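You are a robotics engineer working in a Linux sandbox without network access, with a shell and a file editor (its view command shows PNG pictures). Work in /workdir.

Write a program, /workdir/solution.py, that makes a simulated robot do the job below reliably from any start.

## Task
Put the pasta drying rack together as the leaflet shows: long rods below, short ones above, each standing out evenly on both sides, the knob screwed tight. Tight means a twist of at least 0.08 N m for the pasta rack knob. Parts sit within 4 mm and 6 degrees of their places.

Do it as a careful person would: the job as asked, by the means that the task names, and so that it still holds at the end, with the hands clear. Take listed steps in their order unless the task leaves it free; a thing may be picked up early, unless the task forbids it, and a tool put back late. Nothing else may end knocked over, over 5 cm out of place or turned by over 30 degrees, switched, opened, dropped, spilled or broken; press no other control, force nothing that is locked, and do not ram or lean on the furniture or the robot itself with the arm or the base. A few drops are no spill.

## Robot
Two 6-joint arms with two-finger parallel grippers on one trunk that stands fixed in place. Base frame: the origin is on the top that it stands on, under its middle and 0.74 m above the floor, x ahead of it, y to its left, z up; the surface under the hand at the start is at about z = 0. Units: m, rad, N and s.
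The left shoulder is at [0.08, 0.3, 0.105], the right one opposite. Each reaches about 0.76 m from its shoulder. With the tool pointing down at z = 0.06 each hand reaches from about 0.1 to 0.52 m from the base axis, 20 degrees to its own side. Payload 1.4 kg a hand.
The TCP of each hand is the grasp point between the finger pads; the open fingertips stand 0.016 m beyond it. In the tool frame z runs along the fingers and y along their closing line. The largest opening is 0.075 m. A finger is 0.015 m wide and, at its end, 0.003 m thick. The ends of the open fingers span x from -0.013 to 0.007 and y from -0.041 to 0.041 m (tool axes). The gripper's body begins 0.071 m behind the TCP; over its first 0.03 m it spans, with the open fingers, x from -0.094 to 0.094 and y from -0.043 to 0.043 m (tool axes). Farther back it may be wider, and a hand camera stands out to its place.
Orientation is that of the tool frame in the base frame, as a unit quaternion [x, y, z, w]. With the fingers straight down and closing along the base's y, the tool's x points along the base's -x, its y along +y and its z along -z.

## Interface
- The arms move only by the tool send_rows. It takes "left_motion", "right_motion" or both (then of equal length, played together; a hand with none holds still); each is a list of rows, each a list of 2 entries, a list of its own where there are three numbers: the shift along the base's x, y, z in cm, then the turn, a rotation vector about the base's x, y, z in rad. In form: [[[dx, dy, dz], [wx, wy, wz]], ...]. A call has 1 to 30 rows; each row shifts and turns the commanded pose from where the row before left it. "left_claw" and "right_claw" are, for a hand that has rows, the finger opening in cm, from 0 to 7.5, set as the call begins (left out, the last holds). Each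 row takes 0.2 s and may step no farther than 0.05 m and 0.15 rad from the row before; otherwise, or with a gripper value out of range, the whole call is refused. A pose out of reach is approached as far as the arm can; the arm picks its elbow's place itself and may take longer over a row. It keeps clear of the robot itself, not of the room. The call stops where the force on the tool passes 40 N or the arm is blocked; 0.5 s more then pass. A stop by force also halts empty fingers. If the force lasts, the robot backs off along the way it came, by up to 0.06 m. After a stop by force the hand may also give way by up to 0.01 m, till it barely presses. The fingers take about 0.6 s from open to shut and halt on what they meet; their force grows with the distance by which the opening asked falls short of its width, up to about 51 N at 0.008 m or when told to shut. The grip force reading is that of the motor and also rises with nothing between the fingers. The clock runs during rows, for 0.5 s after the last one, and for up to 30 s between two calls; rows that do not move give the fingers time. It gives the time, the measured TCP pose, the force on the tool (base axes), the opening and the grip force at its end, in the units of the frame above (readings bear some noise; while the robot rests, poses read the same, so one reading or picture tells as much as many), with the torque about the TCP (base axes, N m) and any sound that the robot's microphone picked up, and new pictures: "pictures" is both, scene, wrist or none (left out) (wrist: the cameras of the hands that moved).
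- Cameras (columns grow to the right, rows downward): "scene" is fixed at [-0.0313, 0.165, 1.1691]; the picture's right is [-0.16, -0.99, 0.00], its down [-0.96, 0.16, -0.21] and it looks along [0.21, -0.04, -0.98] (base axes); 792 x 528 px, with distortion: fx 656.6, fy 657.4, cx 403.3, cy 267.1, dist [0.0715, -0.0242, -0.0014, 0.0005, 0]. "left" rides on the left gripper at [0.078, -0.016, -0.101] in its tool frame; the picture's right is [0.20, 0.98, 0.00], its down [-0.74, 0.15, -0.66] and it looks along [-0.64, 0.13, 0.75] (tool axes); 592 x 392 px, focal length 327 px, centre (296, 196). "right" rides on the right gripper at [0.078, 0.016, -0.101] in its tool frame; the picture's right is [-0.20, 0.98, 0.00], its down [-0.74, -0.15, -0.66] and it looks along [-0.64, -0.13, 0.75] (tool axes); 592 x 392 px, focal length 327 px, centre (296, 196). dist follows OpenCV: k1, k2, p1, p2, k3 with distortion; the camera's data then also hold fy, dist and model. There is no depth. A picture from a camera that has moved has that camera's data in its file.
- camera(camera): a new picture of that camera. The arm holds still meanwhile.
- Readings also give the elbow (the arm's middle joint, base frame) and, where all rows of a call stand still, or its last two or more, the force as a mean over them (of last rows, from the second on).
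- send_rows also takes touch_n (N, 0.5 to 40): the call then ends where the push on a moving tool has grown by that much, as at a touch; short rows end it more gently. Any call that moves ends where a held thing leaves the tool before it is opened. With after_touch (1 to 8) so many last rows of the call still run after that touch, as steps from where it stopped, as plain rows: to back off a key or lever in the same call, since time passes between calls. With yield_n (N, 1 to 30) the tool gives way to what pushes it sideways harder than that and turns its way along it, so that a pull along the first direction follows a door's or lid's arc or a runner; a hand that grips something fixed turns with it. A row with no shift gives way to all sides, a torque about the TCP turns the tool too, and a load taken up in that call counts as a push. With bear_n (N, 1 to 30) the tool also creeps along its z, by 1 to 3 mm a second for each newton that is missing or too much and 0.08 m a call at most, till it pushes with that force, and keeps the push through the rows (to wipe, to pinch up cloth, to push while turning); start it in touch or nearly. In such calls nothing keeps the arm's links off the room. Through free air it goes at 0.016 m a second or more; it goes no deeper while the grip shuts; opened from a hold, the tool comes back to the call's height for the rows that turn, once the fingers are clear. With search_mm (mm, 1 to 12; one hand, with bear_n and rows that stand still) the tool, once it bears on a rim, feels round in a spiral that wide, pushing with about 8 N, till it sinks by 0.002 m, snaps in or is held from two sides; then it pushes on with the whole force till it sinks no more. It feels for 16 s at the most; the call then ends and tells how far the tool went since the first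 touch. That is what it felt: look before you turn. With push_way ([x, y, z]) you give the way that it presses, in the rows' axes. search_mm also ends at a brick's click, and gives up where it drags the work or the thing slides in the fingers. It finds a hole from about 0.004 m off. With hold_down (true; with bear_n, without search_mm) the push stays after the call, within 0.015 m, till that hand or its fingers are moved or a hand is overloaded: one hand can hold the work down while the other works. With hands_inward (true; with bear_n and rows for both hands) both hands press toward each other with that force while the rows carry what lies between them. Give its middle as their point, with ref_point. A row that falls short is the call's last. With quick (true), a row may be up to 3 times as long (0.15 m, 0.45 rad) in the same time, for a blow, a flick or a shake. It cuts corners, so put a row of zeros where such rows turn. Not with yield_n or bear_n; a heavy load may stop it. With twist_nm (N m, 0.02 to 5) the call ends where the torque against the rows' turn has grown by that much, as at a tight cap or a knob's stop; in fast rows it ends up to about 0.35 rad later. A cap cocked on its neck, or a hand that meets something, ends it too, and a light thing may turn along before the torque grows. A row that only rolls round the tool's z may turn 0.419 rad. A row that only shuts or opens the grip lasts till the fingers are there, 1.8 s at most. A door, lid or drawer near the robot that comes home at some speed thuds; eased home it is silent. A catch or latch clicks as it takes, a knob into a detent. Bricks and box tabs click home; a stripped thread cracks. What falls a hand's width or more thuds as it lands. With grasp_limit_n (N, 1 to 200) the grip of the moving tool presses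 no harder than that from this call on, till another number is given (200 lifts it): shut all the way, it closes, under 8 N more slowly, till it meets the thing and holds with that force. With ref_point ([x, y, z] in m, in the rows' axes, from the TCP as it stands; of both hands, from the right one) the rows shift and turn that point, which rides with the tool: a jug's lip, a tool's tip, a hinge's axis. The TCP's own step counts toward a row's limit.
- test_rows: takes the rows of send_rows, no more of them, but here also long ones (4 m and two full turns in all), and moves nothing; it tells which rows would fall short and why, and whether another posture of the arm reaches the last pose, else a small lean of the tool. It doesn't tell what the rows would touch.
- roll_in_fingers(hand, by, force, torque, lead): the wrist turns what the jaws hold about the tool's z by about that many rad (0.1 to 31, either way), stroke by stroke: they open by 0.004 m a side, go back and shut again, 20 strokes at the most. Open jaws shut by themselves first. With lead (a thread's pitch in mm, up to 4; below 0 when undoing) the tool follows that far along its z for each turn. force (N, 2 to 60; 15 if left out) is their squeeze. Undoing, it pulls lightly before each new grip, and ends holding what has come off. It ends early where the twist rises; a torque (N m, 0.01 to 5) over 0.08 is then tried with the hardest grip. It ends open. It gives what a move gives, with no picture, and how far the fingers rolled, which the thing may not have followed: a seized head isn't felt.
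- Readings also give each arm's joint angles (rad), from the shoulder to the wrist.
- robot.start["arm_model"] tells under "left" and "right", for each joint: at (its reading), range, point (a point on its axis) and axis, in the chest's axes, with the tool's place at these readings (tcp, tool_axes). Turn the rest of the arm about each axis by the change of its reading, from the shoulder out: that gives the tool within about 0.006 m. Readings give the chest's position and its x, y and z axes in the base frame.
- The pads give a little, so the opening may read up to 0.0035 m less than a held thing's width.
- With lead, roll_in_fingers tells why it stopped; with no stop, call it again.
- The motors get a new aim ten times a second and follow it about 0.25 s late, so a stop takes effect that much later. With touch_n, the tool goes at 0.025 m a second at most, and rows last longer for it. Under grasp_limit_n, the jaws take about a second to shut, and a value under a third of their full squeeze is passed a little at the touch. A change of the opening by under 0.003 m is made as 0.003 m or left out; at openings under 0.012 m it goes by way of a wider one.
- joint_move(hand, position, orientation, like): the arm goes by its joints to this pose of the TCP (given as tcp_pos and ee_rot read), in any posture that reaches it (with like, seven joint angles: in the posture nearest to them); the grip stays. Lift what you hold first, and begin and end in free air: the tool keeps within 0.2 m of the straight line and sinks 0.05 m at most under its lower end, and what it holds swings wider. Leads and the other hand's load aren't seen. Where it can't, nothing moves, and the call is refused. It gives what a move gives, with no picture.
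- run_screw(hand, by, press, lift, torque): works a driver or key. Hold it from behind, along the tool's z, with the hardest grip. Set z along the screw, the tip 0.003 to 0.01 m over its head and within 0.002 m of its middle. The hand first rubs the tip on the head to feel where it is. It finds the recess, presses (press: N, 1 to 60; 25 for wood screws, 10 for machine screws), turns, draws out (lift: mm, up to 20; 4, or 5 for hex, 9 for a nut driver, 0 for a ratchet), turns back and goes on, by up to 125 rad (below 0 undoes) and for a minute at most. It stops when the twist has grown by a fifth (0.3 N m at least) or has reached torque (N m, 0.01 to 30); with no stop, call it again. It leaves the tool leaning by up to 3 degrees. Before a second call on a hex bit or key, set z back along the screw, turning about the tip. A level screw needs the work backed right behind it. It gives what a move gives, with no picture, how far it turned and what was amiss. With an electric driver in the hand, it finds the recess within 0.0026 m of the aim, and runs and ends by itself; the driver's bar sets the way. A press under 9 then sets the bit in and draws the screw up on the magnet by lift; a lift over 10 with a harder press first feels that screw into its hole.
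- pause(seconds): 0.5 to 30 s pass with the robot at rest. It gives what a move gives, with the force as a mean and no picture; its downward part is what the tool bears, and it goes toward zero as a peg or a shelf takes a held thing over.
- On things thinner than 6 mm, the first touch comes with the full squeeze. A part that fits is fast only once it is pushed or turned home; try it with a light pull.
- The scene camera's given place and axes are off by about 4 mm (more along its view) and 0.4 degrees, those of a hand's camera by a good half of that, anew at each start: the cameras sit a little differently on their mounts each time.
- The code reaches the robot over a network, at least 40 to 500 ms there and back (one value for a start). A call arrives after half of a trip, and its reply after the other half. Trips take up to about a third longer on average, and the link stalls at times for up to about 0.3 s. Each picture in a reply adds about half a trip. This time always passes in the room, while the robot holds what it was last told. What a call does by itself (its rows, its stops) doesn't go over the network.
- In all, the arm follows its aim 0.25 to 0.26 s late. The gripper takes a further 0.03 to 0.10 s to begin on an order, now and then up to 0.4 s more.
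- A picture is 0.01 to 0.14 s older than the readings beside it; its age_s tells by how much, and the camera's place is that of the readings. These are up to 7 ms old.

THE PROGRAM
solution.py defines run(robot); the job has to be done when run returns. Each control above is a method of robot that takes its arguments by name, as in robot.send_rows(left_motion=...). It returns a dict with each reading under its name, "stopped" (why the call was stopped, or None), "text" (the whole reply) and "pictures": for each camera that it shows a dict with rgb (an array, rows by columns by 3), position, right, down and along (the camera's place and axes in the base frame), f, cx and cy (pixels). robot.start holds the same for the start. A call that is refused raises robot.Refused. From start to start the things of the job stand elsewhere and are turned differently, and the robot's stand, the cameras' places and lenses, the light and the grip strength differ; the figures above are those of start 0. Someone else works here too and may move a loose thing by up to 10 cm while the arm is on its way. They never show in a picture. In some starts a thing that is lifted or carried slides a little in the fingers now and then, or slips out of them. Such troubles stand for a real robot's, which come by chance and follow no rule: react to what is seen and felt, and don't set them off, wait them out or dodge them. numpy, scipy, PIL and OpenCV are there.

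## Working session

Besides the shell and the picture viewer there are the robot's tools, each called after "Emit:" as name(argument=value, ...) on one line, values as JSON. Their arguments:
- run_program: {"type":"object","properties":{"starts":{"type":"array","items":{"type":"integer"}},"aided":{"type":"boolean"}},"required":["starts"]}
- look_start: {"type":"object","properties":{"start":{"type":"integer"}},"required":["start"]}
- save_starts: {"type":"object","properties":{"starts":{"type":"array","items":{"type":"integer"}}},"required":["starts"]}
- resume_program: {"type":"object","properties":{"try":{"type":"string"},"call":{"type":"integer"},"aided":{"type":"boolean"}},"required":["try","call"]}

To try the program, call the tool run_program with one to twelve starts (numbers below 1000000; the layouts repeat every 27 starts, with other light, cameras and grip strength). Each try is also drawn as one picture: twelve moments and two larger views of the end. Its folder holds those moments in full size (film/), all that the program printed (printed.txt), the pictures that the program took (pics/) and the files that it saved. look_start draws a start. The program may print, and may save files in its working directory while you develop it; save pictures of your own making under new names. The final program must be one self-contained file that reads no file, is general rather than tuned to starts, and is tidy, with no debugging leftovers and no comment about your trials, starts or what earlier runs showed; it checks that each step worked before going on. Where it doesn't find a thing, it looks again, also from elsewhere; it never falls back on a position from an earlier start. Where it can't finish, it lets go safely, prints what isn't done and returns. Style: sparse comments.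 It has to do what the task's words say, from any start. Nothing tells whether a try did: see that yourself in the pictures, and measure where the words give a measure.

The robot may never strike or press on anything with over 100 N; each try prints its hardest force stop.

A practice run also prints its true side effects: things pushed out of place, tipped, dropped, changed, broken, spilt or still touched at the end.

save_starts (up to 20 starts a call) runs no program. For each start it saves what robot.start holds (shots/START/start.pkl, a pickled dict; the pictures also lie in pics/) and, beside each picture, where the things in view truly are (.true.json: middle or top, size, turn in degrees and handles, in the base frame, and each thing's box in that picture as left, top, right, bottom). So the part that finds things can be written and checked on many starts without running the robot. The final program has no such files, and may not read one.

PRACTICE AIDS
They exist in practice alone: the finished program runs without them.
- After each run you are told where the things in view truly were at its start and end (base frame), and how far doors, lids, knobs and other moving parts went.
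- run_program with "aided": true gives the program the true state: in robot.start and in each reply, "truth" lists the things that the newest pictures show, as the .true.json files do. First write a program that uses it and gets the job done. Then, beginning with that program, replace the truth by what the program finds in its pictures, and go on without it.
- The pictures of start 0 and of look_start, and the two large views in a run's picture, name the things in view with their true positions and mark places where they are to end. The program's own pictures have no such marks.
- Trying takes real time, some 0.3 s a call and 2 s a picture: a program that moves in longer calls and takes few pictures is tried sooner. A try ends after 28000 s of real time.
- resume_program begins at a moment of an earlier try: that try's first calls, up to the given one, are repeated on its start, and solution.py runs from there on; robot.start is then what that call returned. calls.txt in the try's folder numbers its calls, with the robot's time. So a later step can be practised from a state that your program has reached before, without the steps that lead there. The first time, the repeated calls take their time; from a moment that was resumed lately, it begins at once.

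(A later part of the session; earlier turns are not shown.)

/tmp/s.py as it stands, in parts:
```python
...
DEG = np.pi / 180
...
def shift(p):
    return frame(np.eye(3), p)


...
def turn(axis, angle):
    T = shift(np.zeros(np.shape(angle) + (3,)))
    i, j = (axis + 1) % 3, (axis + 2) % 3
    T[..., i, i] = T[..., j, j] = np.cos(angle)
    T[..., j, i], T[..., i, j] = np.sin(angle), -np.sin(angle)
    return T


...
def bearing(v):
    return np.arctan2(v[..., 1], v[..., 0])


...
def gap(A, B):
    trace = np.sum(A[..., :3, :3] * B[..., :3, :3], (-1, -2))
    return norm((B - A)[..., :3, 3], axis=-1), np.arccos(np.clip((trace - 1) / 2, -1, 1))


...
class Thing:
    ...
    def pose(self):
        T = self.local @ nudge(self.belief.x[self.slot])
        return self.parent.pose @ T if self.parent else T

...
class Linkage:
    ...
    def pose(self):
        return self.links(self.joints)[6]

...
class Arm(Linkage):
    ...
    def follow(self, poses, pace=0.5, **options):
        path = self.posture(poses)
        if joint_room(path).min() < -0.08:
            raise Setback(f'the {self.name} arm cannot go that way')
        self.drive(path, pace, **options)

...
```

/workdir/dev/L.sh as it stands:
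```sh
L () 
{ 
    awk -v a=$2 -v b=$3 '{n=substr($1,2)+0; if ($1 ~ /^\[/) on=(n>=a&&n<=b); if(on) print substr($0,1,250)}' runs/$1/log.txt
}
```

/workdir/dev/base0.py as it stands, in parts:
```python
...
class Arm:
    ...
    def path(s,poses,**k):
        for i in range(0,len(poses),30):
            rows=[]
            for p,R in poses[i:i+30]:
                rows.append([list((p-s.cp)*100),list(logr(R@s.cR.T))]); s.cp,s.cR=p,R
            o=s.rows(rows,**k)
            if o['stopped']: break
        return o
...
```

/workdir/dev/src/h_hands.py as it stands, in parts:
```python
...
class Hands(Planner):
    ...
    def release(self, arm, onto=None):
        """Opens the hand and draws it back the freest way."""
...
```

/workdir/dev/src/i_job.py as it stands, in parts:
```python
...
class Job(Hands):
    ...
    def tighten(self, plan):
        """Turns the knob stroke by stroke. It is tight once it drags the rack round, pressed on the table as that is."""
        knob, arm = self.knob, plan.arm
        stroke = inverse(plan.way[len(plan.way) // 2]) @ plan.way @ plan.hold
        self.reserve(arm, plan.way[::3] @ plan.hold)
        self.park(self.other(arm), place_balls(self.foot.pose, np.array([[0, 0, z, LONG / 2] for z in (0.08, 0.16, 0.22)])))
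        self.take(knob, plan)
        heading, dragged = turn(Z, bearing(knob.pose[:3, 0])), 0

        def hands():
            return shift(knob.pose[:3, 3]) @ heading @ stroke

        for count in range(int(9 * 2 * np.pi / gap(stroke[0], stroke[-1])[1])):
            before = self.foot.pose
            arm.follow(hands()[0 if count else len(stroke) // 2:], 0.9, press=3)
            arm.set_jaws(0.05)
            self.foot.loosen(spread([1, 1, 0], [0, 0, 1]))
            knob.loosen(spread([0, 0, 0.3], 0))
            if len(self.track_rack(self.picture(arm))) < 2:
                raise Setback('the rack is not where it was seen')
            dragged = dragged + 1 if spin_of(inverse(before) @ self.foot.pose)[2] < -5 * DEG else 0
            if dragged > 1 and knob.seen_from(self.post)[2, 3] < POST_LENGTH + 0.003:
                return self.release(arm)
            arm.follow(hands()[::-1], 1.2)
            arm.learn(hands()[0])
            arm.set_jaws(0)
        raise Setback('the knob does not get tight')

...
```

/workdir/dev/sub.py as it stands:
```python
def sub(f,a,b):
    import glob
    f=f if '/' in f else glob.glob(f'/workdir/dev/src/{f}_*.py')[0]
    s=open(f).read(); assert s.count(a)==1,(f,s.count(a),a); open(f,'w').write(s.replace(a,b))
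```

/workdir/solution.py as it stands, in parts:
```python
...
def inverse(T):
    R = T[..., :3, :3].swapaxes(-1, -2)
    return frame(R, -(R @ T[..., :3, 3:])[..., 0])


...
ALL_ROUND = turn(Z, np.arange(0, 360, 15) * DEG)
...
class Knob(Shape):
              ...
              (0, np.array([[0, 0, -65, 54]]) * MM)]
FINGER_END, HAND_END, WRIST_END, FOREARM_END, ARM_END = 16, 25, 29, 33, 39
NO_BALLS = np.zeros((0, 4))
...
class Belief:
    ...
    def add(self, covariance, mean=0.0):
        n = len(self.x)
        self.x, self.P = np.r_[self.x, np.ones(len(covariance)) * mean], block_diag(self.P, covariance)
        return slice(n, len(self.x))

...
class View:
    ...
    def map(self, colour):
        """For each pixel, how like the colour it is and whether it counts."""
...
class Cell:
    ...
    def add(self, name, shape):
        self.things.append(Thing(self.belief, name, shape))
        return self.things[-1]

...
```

View /workdir/dev/v.png

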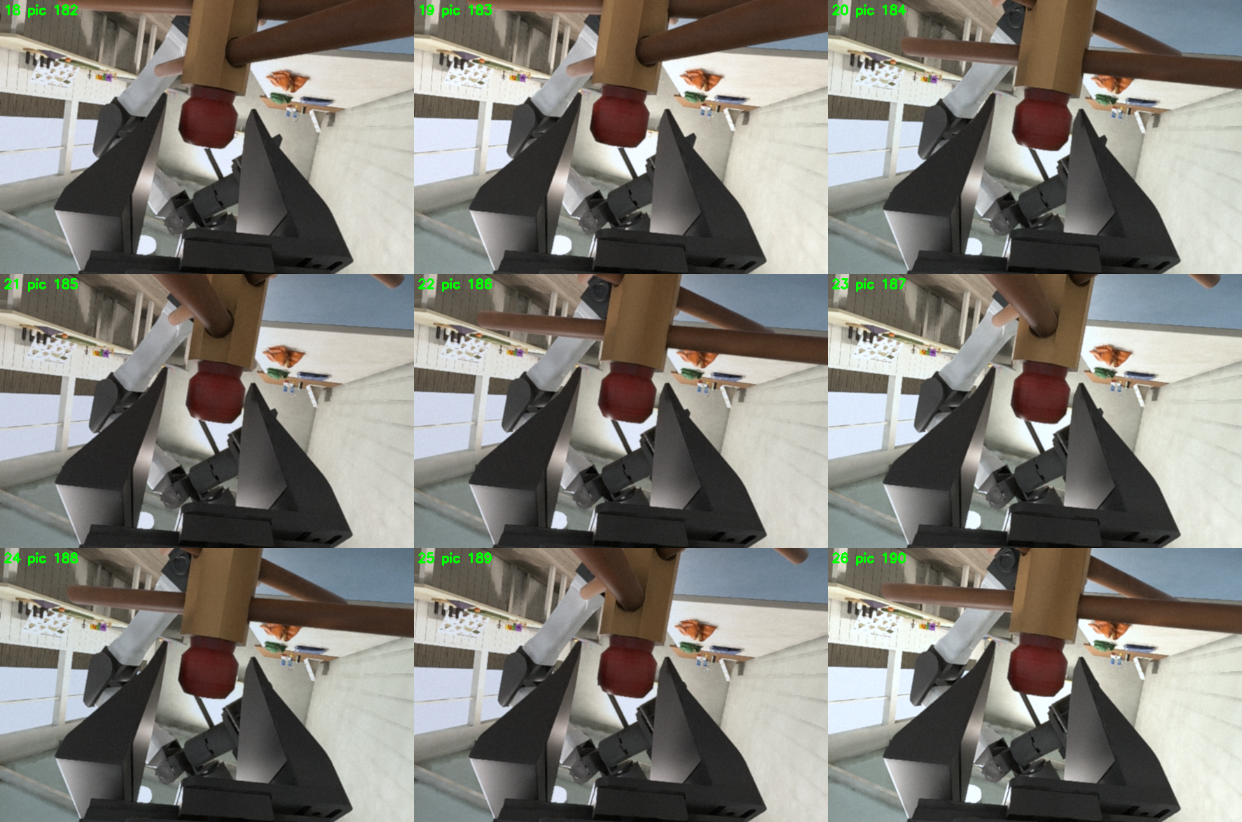

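```bash
cd /workdir; cp -r dev/src dev/src_v6; cat > /tmp/e.py <<'E'
exec(open('/workdir/dev/sub.py').read())
sub('i',"""        heading, dragged = turn(Z, bearing(knob.pose[:3, 0])), 0
""","""        heading, to_go = turn(Z, bearing(knob.pose[:3, 0])), gap(stroke, stroke[-1])[1]
        begin, dragged = len(stroke) // 2, 0
""")
sub('i',"""            return shift(knob.pose[:3, 3]) @ heading @ stroke
""","""            return shift(knob.pose[:3, 3]) @ heading @ stroke[begin:]
""")
sub('i',"""        for count in range(int(9 * 2 * np.pi / gap(stroke[0], stroke[-1])[1])):
""","""        for _ in range(int(9 * 2 * np.pi / to_go[0])):
""")
sub('i',"""hands()[0 if count else len(stroke) // 2:], 0.9""","""hands(), 0.9""")
sub('i',"""                return self.release(arm)
            arm.follow(hands()[::-1], 1.2)
""","""                return self.release(arm)
            begin = np.argmax(to_go < 42 * DEG) if dragged else 0  # a quarter turn of the post looks much like none
            arm.follow(hands()[::-1], 1.2)
""")
E
python /tmp/e.py; diff dev/src_v6/i_job.py dev/src/i_job.py; . dev/L.sh; L 035_start120 418 462 | cut -c1-250
```

```text
262c262,263
<         heading, dragged = turn(Z, bearing(knob.pose[:3, 0])), 0
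---
>         heading, to_go = turn(Z, bearing(knob.pose[:3, 0])), gap(stroke, stroke[-1])[1]
>         begin, dragged = len(stroke) // 2, 0
265c266
<             return shift(knob.pose[:3, 3]) @ heading @ stroke
---
>             return shift(knob.pose[:3, 3]) @ heading @ stroke[begin:]
267c268
<         for count in range(int(9 * 2 * np.pi / gap(stroke[0], stroke[-1])[1])):
---
>         for _ in range(int(9 * 2 * np.pi / to_go[0])):
269c270
<             arm.follow(hands()[0 if count else len(stroke) // 2:], 0.9, press=3)
---
>             arm.follow(hands(), 0.9, press=3)
277a279
>             begin = np.argmax(to_go < 42 * DEG) if dragged else 0  # a quarter turn of the post looks much like none
[419 1195s]    fit 139.1 left surprise 5 foot n80 1.00/0.00 d9.2 | post n135 0.92/0.93 d9.2
[419 1195s]    fit 139.2 left surprise 5 foot n80 1.00/0.00 d9.3 | post n135 0.93/0.93 d9.3
[419 1195s]    fit 139.3 left surprise 14 foot n80 1.00/0.00 d8.8 | post n136 0.91/0.93 d8.7 | long rod n94 0.98/1.00 d7.9 | long rod n62 1.00/1.00 d8.1 | long rod n53 0.98/0.25 d8.1 | long rod n78 0.99/0.95 d7.5 | short rod n75 0.97/0.87 d7.4 | shor
[419 1195s]    fit 139.4 left surprise 14 foot n80 1.00/0.00 d8.8 | post n136 0.91/0.93 d8.7 | long rod n94 0.98/1.00 d8.0 | long rod n62 1.00/1.00 d8.2 | long rod n53 0.98/0.25 d8.2 | long rod n78 0.99/0.95 d7.6 | short rod n75 0.97/0.87 d7.5 | shor
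[421 1202s]    fit 140.1 right surprise 7 foot n58 0.97/0.00 d2.9 | post n135 0.94/0.79 d2.9
[421 1202s]    fit 140.2 right surprise 7 foot n58 0.97/0.00 d2.9 | post n135 0.94/0.79 d2.9
[421 1202s]    fit 140.3 right surprise 16 foot n58 0.97/0.00 d2.9 | post n135 0.93/0.79 d2.9 | long rod n62 0.92/1.00 d2.4 | long rod n75 0.99/1.00 d2.5 | long rod n90 0.98/1.00 d2.4 | long rod n79 0.90/0.88 d2.5 | short rod n71 0.80/0.83 d2.2 | sho
[421 1202s]    fit 140.4 right surprise 16 foot n58 0.97/0.00 d2.9 | post n135 0.93/0.79 d2.9 | long rod n62 0.92/1.00 d2.4 | long rod n75 0.99/1.00 d2.5 | long rod n90 0.98/1.00 d2.4 | long rod n79 0.90/0.88 d2.5 | short rod n71 0.80/0.83 d2.2 | sho
[421 1202s] lift short rod right 0.73 hold [ -2.9   0.  -94.7   0.   76.    0. ]
[423 1208s]    fit 141.1 right surprise 1 short rod n160 0.97/1.00 d1.2
[423 1208s]    fit 141.2 right surprise 1 short rod n160 0.97/1.00 d1.2
[425 1211s]    fit 142.1 right surprise 1 short rod n160 0.97/1.00 d0.3
[425 1211s]    fit 142.2 right surprise 1 short rod n160 0.97/1.00 d0.3
[430 1221s]    fit 143.1 right surprise 1 short rod n52 0.65/1.00 d1.5
[430 1221s]    fit 143.2 right surprise 1 short rod n52 0.65/1.00 d1.5
[430 1221s]    fit 143.3 right surprise 2 short rod n52 0.96/0.96 d17.6
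[430 1221s] lift done [ -4.8   1.  -95.6  -2.3  67.8  -1.5] w 10.8
[430 1221s] present short rod
[432 1228s]    fit 144.1 right surprise 12 short rod n55 0.93/0.95 d1.3 | foot n88 0.99/0.00 d1.6 | post n41 0.64/0.07 d1.5 | long rod n29 1.00/1.00 d1.1 | long rod n48 0.96/1.00 d1.2 | long rod n38 0.95/1.00 d1.0
[432 1228s]    fit 144.2 right surprise 12 short rod n58 0.93/0.96 d1.0 | foot n88 0.99/0.00 d1.6 | post n41 0.64/0.07 d1.5 | long rod n29 1.00/1.00 d1.1 | long rod n48 0.96/1.00 d1.2 | long rod n38 0.95/1.00 d1.0
[432 1228s]    fit 144.3 right surprise 9 short rod n55 0.93/0.95 d1.3 | foot n87 1.00/0.00 d3.5 | post n44 0.80/0.14 d3.5 | long rod n32 1.00/1.00 d3.6 | long rod n48 0.96/1.00 d3.4 | long rod n37 0.97/1.00 d3.2
[432 1228s] glance done True progress [-27.7   3.8] doubt [5.08 1.47 3.18]
[434 1233s]    fit 145.1 left surprise 32 short rod n57 0.04/0.10 d2.4 | foot n26 1.00/0.00 d6.2 | post n138 0.91/1.00 d6.1 | long rod n30 1.00/0.83 d6.0 | long rod n51 0.96/0.08 d5.7 | long rod n96 0.99/0.97 d5.6 | long rod n47 0.96/0.00 d5.7 | shor
[434 1233s]    fit 145.2 left surprise 79 short rod n58 1.00/1.00 d17.6 | foot n26 1.00/0.00 d6.3 | post n138 0.92/1.00 d6.2 | long rod n30 1.00/0.83 d6.0 | long rod n51 0.94/0.08 d5.7 | long rod n96 0.99/0.97 d5.6 | long rod n47 0.96/0.00 d5.7 | sho
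[434 1233s]    fit 145.3 left surprise 11 short rod n59 0.02/0.10 d0.8 | foot n26 1.00/0.00 d6.4 | post n138 0.89/1.00 d6.4 | long rod n30 1.00/0.83 d6.2 | long rod n51 0.96/0.08 d6.1 | long rod n96 0.99/0.97 d5.9 | long rod n48 0.98/0.00 d5.9 | shor
[434 1233s]    fit 145.4 left surprise 31 short rod n57 0.00/0.00 d2.2 | foot n26 1.00/0.00 d6.2 | post n138 0.90/1.00 d6.1 | long rod n30 1.00/0.83 d5.9 | long rod n51 0.96/0.08 d5.7 | long rod n96 0.99/0.97 d5.6 | long rod n47 0.98/0.00 d5.7 | shor
[434 1233s]    fit 145.5 left surprise 78 short rod n58 1.00/1.00 d17.6 | foot n26 1.00/0.00 d6.2 | post n138 0.92/1.00 d6.2 | long rod n30 1.00/0.83 d6.0 | long rod n51 0.94/0.08 d5.7 | long rod n96 0.99/0.97 d5.6 | long rod n47 0.96/0.00 d5.7 | sho
[434 1233s]    fit 145.6 left surprise 10 short rod n59 0.02/0.10 d0.7 | foot n26 1.00/0.00 d6.4 | post n138 0.89/1.00 d6.3 | long rod n30 1.00/0.83 d6.2 | long rod n51 0.96/0.08 d6.0 | long rod n96 0.99/0.97 d5.9 | long rod n48 0.98/0.00 d5.9 | shor
[434 1233s]    fit 145.7 left surprise 30 short rod n57 0.02/0.10 d1.7 | foot n26 1.00/0.00 d6.1 | long rod n30 1.00/0.83 d5.9 | long rod n51 0.96/0.17 d5.6 | long rod n96 0.99/0.97 d5.6 | long rod n47 0.96/0.00 d5.6 | short rod n78 0.99/1.00 d5.4
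[434 1233s]    fit 145.8 left surprise 77 short rod n58 1.00/1.00 d17.5 | foot n26 1.00/0.00 d6.1 | long rod n30 1.00/0.83 d5.9 | long rod n51 0.94/0.08 d5.7 | long rod n96 0.99/0.97 d5.6 | long rod n47 0.96/0.00 d5.6 | short rod n78 0.99/1.00 d5.5
[434 1233s]    fit 145.9 left surprise 12 short rod n59 0.08/0.11 d4.4 | foot n26 1.00/0.00 d6.4 | long rod n30 1.00/0.83 d6.2 | long rod n51 0.94/0.08 d6.1 | long rod n96 0.99/0.97 d5.9 | long rod n48 0.98/0.00 d5.8 | short rod n78 0.99/1.00 d5.7
[434 1233s]    fit 145.10 left surprise 30 short rod n60 0.03/0.09 d1.1 | foot n27 1.00/0.00 d6.1 | long rod n30 1.00/0.83 d5.8 | long rod n96 0.99/0.97 d5.6 | long rod n47 0.96/0.00 d5.6 | short rod n78 0.99/1.00 d5.4
[434 1233s]    fit 145.11 left surprise 76 short rod n58 1.00/1.00 d17.5 | foot n27 1.00/0.00 d6.1 | long rod n30 1.00/0.83 d5.9 | long rod n96 0.99/0.97 d5.6 | long rod n47 0.96/0.00 d5.6 | short rod n78 0.99/1.00 d5.5
[434 1233s]    fit 145.12 left surprise 9 short rod n59 0.03/0.20 d1.6 | foot n27 1.00/0.00 d6.5 | long rod n30 1.00/0.83 d6.2 | long rod n97 0.98/0.89 d6.0 | long rod n47 0.98/0.00 d5.9 | short rod n79 0.97/1.00 d5.9
[434 1233s]    fit 145.13 left surprise 29 short rod n57 0.02/0.00 d2.1 | foot n27 1.00/0.00 d6.1 | long rod n30 1.00/0.83 d5.9 | long rod n96 0.99/0.97 d5.6 | short rod n78 0.97/1.00 d5.5
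[434 1233s]    fit 145.14 left surprise 75 short rod n58 1.00/1.00 d17.5 | foot n27 1.00/0.00 d6.2 | long rod n30 1.00/0.83 d5.9 | long rod n96 0.99/0.97 d5.6 | short rod n78 0.99/1.00 d5.5
[434 1233s]    fit 145.15 left surprise 8 short rod n59 0.03/0.10 d0.5 | foot n27 1.00/0.00 d6.4 | long rod n30 1.00/0.83 d6.2 | long rod n96 0.99/0.97 d5.9 | short rod n78 0.99/1.00 d5.8
[434 1233s]    fit 145.16 left surprise 27 short rod n57 0.00/0.00 d2.2 | foot n26 1.00/0.00 d6.2 | long rod n30 1.00/0.83 d5.9 | long rod n96 0.99/0.97 d5.6
[434 1233s]    fit 145.17 left surprise 74 short rod n58 1.00/1.00 d17.5 | foot n27 1.00/0.00 d6.2 | long rod n30 1.00/0.83 d6.0 | long rod n96 0.99/0.97 d5.7
[434 1233s]    fit 145.18 left surprise 5 short rod n59 0.03/0.10 d0.6 | foot n26 1.00/0.00 d6.5 | long rod n30 1.00/0.83 d6.3 | long rod n96 0.98/0.88 d6.1
[434 1233s]    fit 145.19 left surprise 25 short rod n56 0.02/0.12 d1.1 | foot n27 1.00/0.00 d6.2 | long rod n30 1.00/0.83 d5.8
[434 1233s]    fit 145.20 left surprise 72 short rod n58 1.00/1.00 d17.7 | foot n27 1.00/0.00 d6.3 | long rod n30 1.00/0.83 d5.9
[434 1233s]    fit 145.21 left surprise 27 short rod n62 0.98/0.90 d22.4 | foot n27 1.00/0.00 d6.2 | long rod n30 1.00/0.83 d5.8
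[434 1233s] glance done False progress [-26.5  42.6] doubt [3.06 1.18 1.42]
[437 1251s]    fit 146.1 left surprise 16 short rod n12 0.00/0.00 d0.5 | foot n47 1.00/0.00 d0.9 | post n116 1.00/1.00 d0.9 | long rod n62 1.00/1.00 d0.6 | long rod n32 1.00/0.00 d0.8 | long rod n100 1.00/1.00 d0.8 | long rod n69 0.88/0.00 d0.6 | sho
[437 1251s]    fit 146.2 left surprise 16 short rod n12 0.00/0.00 d0.5 | foot n47 1.00/0.00 d0.9 | post n116 1.00/1.00 d0.9 | long rod n62 1.00/1.00 d0.6 | long rod n32 1.00/0.00 d0.8 | long rod n100 1.00/1.00 d0.8 | long rod n69 0.88/0.00 d0.6 | sho
[437 1251s]    fit 146.3 left surprise 27 short rod n68 0.46/0.77 d33.6 | foot n45 1.00/0.00 d0.9 | post n97 1.00/1.00 d0.9 | long rod n62 1.00/1.00 d0.7 | long rod n29 1.00/0.00 d0.8 | long rod n31 1.00/1.00 d1.0 | long rod n68 0.88/0.00 d0.7 | shor
[437 1251s]    fit 146.4 left surprise 16 short rod n0 0.00/0.00 d0.7 | foot n47 1.00/0.00 d0.9 | post n116 1.00/1.00 d0.9 | long rod n62 1.00/1.00 d0.6 | long rod n32 1.00/0.00 d0.8 | long rod n100 1.00/1.00 d0.8 | long rod n69 0.88/0.00 d0.6 | shor
[437 1251s]    fit 146.5 left surprise 16 foot n47 1.00/0.00 d0.9 | post n116 1.00/1.00 d0.9 | long rod n62 1.00/1.00 d0.6 | long rod n32 1.00/0.00 d0.8 | long rod n100 1.00/1.00 d0.8 | long rod n69 0.88/0.00 d0.6 | short rod n72 0.99/1.00 d1.0 | sho
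[437 1251s]    fit 146.6 left surprise 16 foot n47 1.00/0.00 d0.9 | post n116 1.00/1.00 d0.9 | long rod n62 1.00/1.00 d0.6 | long rod n32 1.00/0.00 d0.8 | long rod n100 1.00/1.00 d0.8 | long rod n69 0.88/0.00 d0.6 | short rod n72 0.99/1.00 d1.0 | sho
[437 1251s] glance done False progress [-26.4  42.2] doubt [3.01 1.14 1.32]
[439 1256s]    fit 147.1 left surprise 11 foot n48 1.00/0.00 d0.4 | post n115 0.99/0.95 d0.4 | long rod n59 1.00/1.00 d0.5 | long rod n73 1.00/1.00 d0.6 | long rod n105 1.00/1.00 d0.4 | long rod n95 0.93/1.00 d0.4 | short rod n72 0.99/1.00 d0.3 | sho
[439 1256s]    fit 147.2 left surprise 11 foot n48 1.00/0.00 d0.4 | post n115 0.99/0.95 d0.4 | long rod n59 1.00/1.00 d0.5 | long rod n73 1.00/1.00 d0.6 | long rod n105 1.00/1.00 d0.4 | long rod n95 0.93/1.00 d0.4 | short rod n72 0.99/1.00 d0.3 | sho
[439 1256s] glance done False progress [-26.3  42.2] doubt [3.   1.15 1.31]
[439 1256s] SETBACK the short rod cannot be seen at its place @ attempt/attempt/fit_rod/thread_rod/present 
      TRUTH 
[439 1256s] recover 
[441 1259s]    fit 148.1 right surprise 9 short rod n75 0.71/0.77 d29.9
[441 1259s]    fit 148.2 right surprise 2 short rod n49 0.96/0.95 d17.0
[441 1259s] lay_down right [517.3 -58.9   6.  -53.8  77.8  53.8]
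[443 1268s]    fit 149.1 right surprise 1 short rod n27 0.89/0.90 d3.1
[443 1268s]    fit 149.2 right surprise 1 short rod n27 0.89/0.90 d3.0
[444 1272s] release right
[448 1280s]    fit 150.1 right surprise 5 foot n105 0.99/0.00 d0.8 | post n128 0.88/0.00 d0.8
[448 1280s]    fit 150.2 right surprise 5 foot n105 0.99/0.00 d0.8 | post n128 0.88/0.00 d0.8
[448 1280s]    fit 150.3 right surprise 12 foot n105 0.91/0.00 d0.9 | post n127 0.86/0.00 d0.9 | long rod n73 0.97/1.00 d0.6 | long rod n78 0.97/1.00 d0.6 | long rod n84 1.00/1.00 d0.6 | long rod n57 0.96/0.67 d0.6 | short rod n52 0.92/1.00 d0.6 | sh
[448 1280s]    fit 150.4 right surprise 12 foot n105 0.91/0.00 d0.9 | post n127 0.86/0.00 d0.9 | long rod n73 0.97/1.00 d0.6 | long rod n78 0.97/1.00 d0.6 | long rod n84 1.00/1.00 d0.6 | long rod n57 0.96/0.67 d0.6 | short rod n52 0.92/1.00 d0.6 | sh
[450 1286s]    fit 151.1 right surprise 4 foot n115 0.94/0.00 d1.0 | post n152 0.96/0.93 d1.0
[450 1286s]    fit 151.2 right surprise 4 foot n115 0.94/0.00 d1.0 | post n152 0.96/0.93 d1.0
[450 1286s]    fit 151.3 right surprise 11 foot n115 0.88/0.00 d1.0 | post n154 0.93/0.93 d0.9 | long rod n95 1.00/1.00 d1.1 | long rod n103 0.98/1.00 d0.7 | long rod n82 0.96/0.91 d0.7 | long rod n112 0.98/1.00 d0.9 | short rod n64 1.00/1.00 d1.0 | 
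[450 1286s]    fit 151.4 right surprise 11 foot n115 0.88/0.00 d1.0 | post n154 0.93/0.93 d0.9 | long rod n95 1.00/1.00 d1.1 | long rod n103 0.98/1.00 d0.7 | long rod n82 0.96/0.91 d0.7 | long rod n112 0.98/1.00 d0.9 | short rod n64 1.00/1.00 d1.0 | 
[450 1286s] study short rod
[452 1293s]    fit 152.1 right surprise 2 short rod n145 0.99/1.00 d8.1
[452 1293s]    fit 152.2 right surprise 2 short rod n145 0.99/1.00 d8.2
[452 1293s]    fit 152.3 right surprise 2 short rod n145 0.99/1.00 d8.1
[452 1293s]    fit 152.4 right surprise 2 short rod n145 0.99/1.00 d8.2
[454 1300s]    fit 153.1 right surprise 3 short rod n160 1.00/1.00 d4.1
[454 1300s]    fit 153.2 right surprise 3 short rod n160 1.00/1.00 d4.1
[454 1300s]    fit 153.3 right surprise 3 short rod n160 0.99/0.93 d8.0
[454 1300s]    fit 153.4 right surprise 3 short rod n160 0.99/0.93 d8.0
[454 1300s]    fit 153.5 right surprise 3 short rod n160 1.00/1.00 d4.1
[454 1300s]    fit 153.6 right surprise 3 short rod n160 1.00/1.00 d4.1
[454 1300s] study done True [512.5 -59.6   5.6 -54.9  77.1  55.2]
[454 1300s] lift short rod right 0.30 hold [-10.7   0.  -50.7   0.   76.    0. ]
[457 1310s]    fit 154.1 right surprise 1 short rod n152 0.98/0.85 d0.9
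[457 1310s]    fit 154.2 right surprise 1 short rod n152 0.98/0.85 d0.9
[461 1318s]    fit 155.1 right surprise 2 short rod n154 1.00/1.00 d1.0
[461 1318s]    fit 155.2 right surprise 2 short rod n154 1.00/1.00 d1.0
```

```bash
cd /workdir; cat dev/src/*.py > solution.py; cat > dev/lint.py <<'E'
import ast,re,collections,builtins,symtable
s=open('/workdir/solution.py').read(); t=ast.parse(s)
loads=collections.Counter()
for n in ast.walk(t):
    if isinstance(n,ast.Name) and isinstance(n.ctx,ast.Load): loads[n.id]+=1
    if isinstance(n,ast.Attribute) and isinstance(n.ctx,ast.Load): loads[n.attr]+=1
defs=set()
for n in ast.walk(t):
    if isinstance(n,(ast.FunctionDef,ast.ClassDef)): defs.add(n.name)
    if isinstance(n,ast.Name) and isinstance(n.ctx,ast.Store): defs.add(n.id)
    if isinstance(n,ast.Attribute) and isinstance(n.ctx,ast.Store): defs.add(n.attr)
    if isinstance(n,ast.alias): defs.add(n.asname or n.name)
print('unused',[d for d in defs if not loads[d]])
for f in ast.walk(t):
    if isinstance(f,ast.FunctionDef):
        L={n.id for n in ast.walk(f) if isinstance(n,ast.Name) and isinstance(n.ctx,ast.Load)}
        S={n.id for n in ast.walk(f) if isinstance(n,ast.Name) and isinstance(n.ctx,ast.Store)}|{a.arg for a in f.args.args+f.args.kwonlyargs}
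        u=S-L-{'_','self'}
        if u: print('local unused',f.name,u)
top=symtable.symtable(s,'s','exec'); G={x.get_name() for x in top.get_symbols() if x.is_assigned() or x.is_imported()}|set(dir(builtins))
def walk(tb):
    for x in tb.get_symbols():
        if x.is_global() and x.get_name() not in G: print('undefined',tb.get_name(),x.get_name())
    for c in tb.get_children(): walk(c)
walk(top)
print(len(s.split('\n')),'lines; longest',max(map(len,s.split('\n'))))
E
python dev/lint.py; python -c "import solution"; grep -n "open(\|pickle\|truth\|imwrite\|print(\|log(" solution.py | cut -c1-150; grep -n "# " solution.py | grep -v -- "-----" | cut -c1-190; tail -c 200 solution.py | cat -A | tail -3
```

```text
unused ['run', 'FOREARM_END', '_']
local unused marks {'eye'}
local unused marks {'eye'}
2123 lines; longest 137
645:    r, g, b = np.moveaxis(np.log(rgb + 6), -1, 0)
930:    tone = np.log(cv2.blur(sample(view.rgb, view.project(lines)[0]), (5, 1)) + 12) @ (np.eye(3) - 0.2)
2105:                print(f'{setback}; trying again')
2118:        print(f"Not done ({defeat}): {', '.join(name for name, *_ in steps)}.")
2122:        print(f'The hands are not clear: {defeat}.')
196:THREAD_DEPTH = 0.008  # the knob slides so far down the stud before it has to be turned
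285:        self.holds = slide(Z, FOOT_HEIGHT) @ turn(Y, np.pi - lean) @ shift([0.003, 0, -0.006])  # fingertips in the socket
415:# Balls (x, y, z, radius) that wrap a finger, the hand and, by their number in the chain, the links.
841:        # Outlines and holes may look a little too wide, and the whole thing a little too large.
1459:            thing.loosen(spread([0.1, 0.1, 0.3], 0.5) if thing in self.rods else spread([0.05, 0.05, 0], 0.15))  # play
1625:            if handle is self.foot:  # the fingertips have play in the socket
2061:            begin = np.argmax(to_go < 42 * DEG) if dragged else 0  # a quarter turn of the post looks much like none
        job.attempt(job.stand_clear)$
    except Defeat as defeat:$
        print(f'The hands are not clear: {defeat}.')$
```

```bash
cd /workdir; cat > /tmp/e.py <<'E'
exec(open('/workdir/dev/sub.py').read())
sub('b',"FINGER_END, HAND_END, WRIST_END, FOREARM_END, ARM_END = 16, 25, 29, 33, 39","FINGER_END, HAND_END, WRIST_END, ARM_END = 16, 25, 29, 39")
E
python /tmp/e.py; grep -l FOREARM_END dev/*.py; cat dev/src/*.py > solution.py; python dev/lint.py; cat > /tmp/t.py <<'E'
import sys; sys.path.insert(0,'/workdir')
from solution import *
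k=Knob()
for half in (60,52,45,38,30,20):
    way=turn(Z, np.linspace(half, -half, 31) * DEG)@ALL_ROUND[3]
    stroke=inverse(way[15])@way@k.holds[4]
    to_go=gap(stroke,stroke[-1])[1]; b=np.argmax(to_go<42*DEG)
    print(half,b,to_go[b]/DEG,int(9*2*np.pi/to_go[0]))
E
python /tmp/t.py; timeout 400 python dev/dry.py 5 2>&1 | tail -3 | cut -c1-200; md5sum solution.py
```

```text
unused ['_', 'run']
local unused marks {'eye'}
local unused marks {'eye'}
2123 lines; longest 137
60 20 39.99999999999999 27
52 18 41.599999999999994 31
45 17 39.0 36
38 14 40.53333333333332 42
30 9 41.99999999999998 54
20 0 39.99999999999999 81
5 pR28 lL84 <p 4cm 25> lL56 <p 0cm 75> lL54 lR28 sR73 sR44 <p 0cm 50> sR58 kR20 orbit104r | sim 971 pics 164 cpu 77
fee4f2186f4598b8b24a8f315878fc8d  solution.py
```

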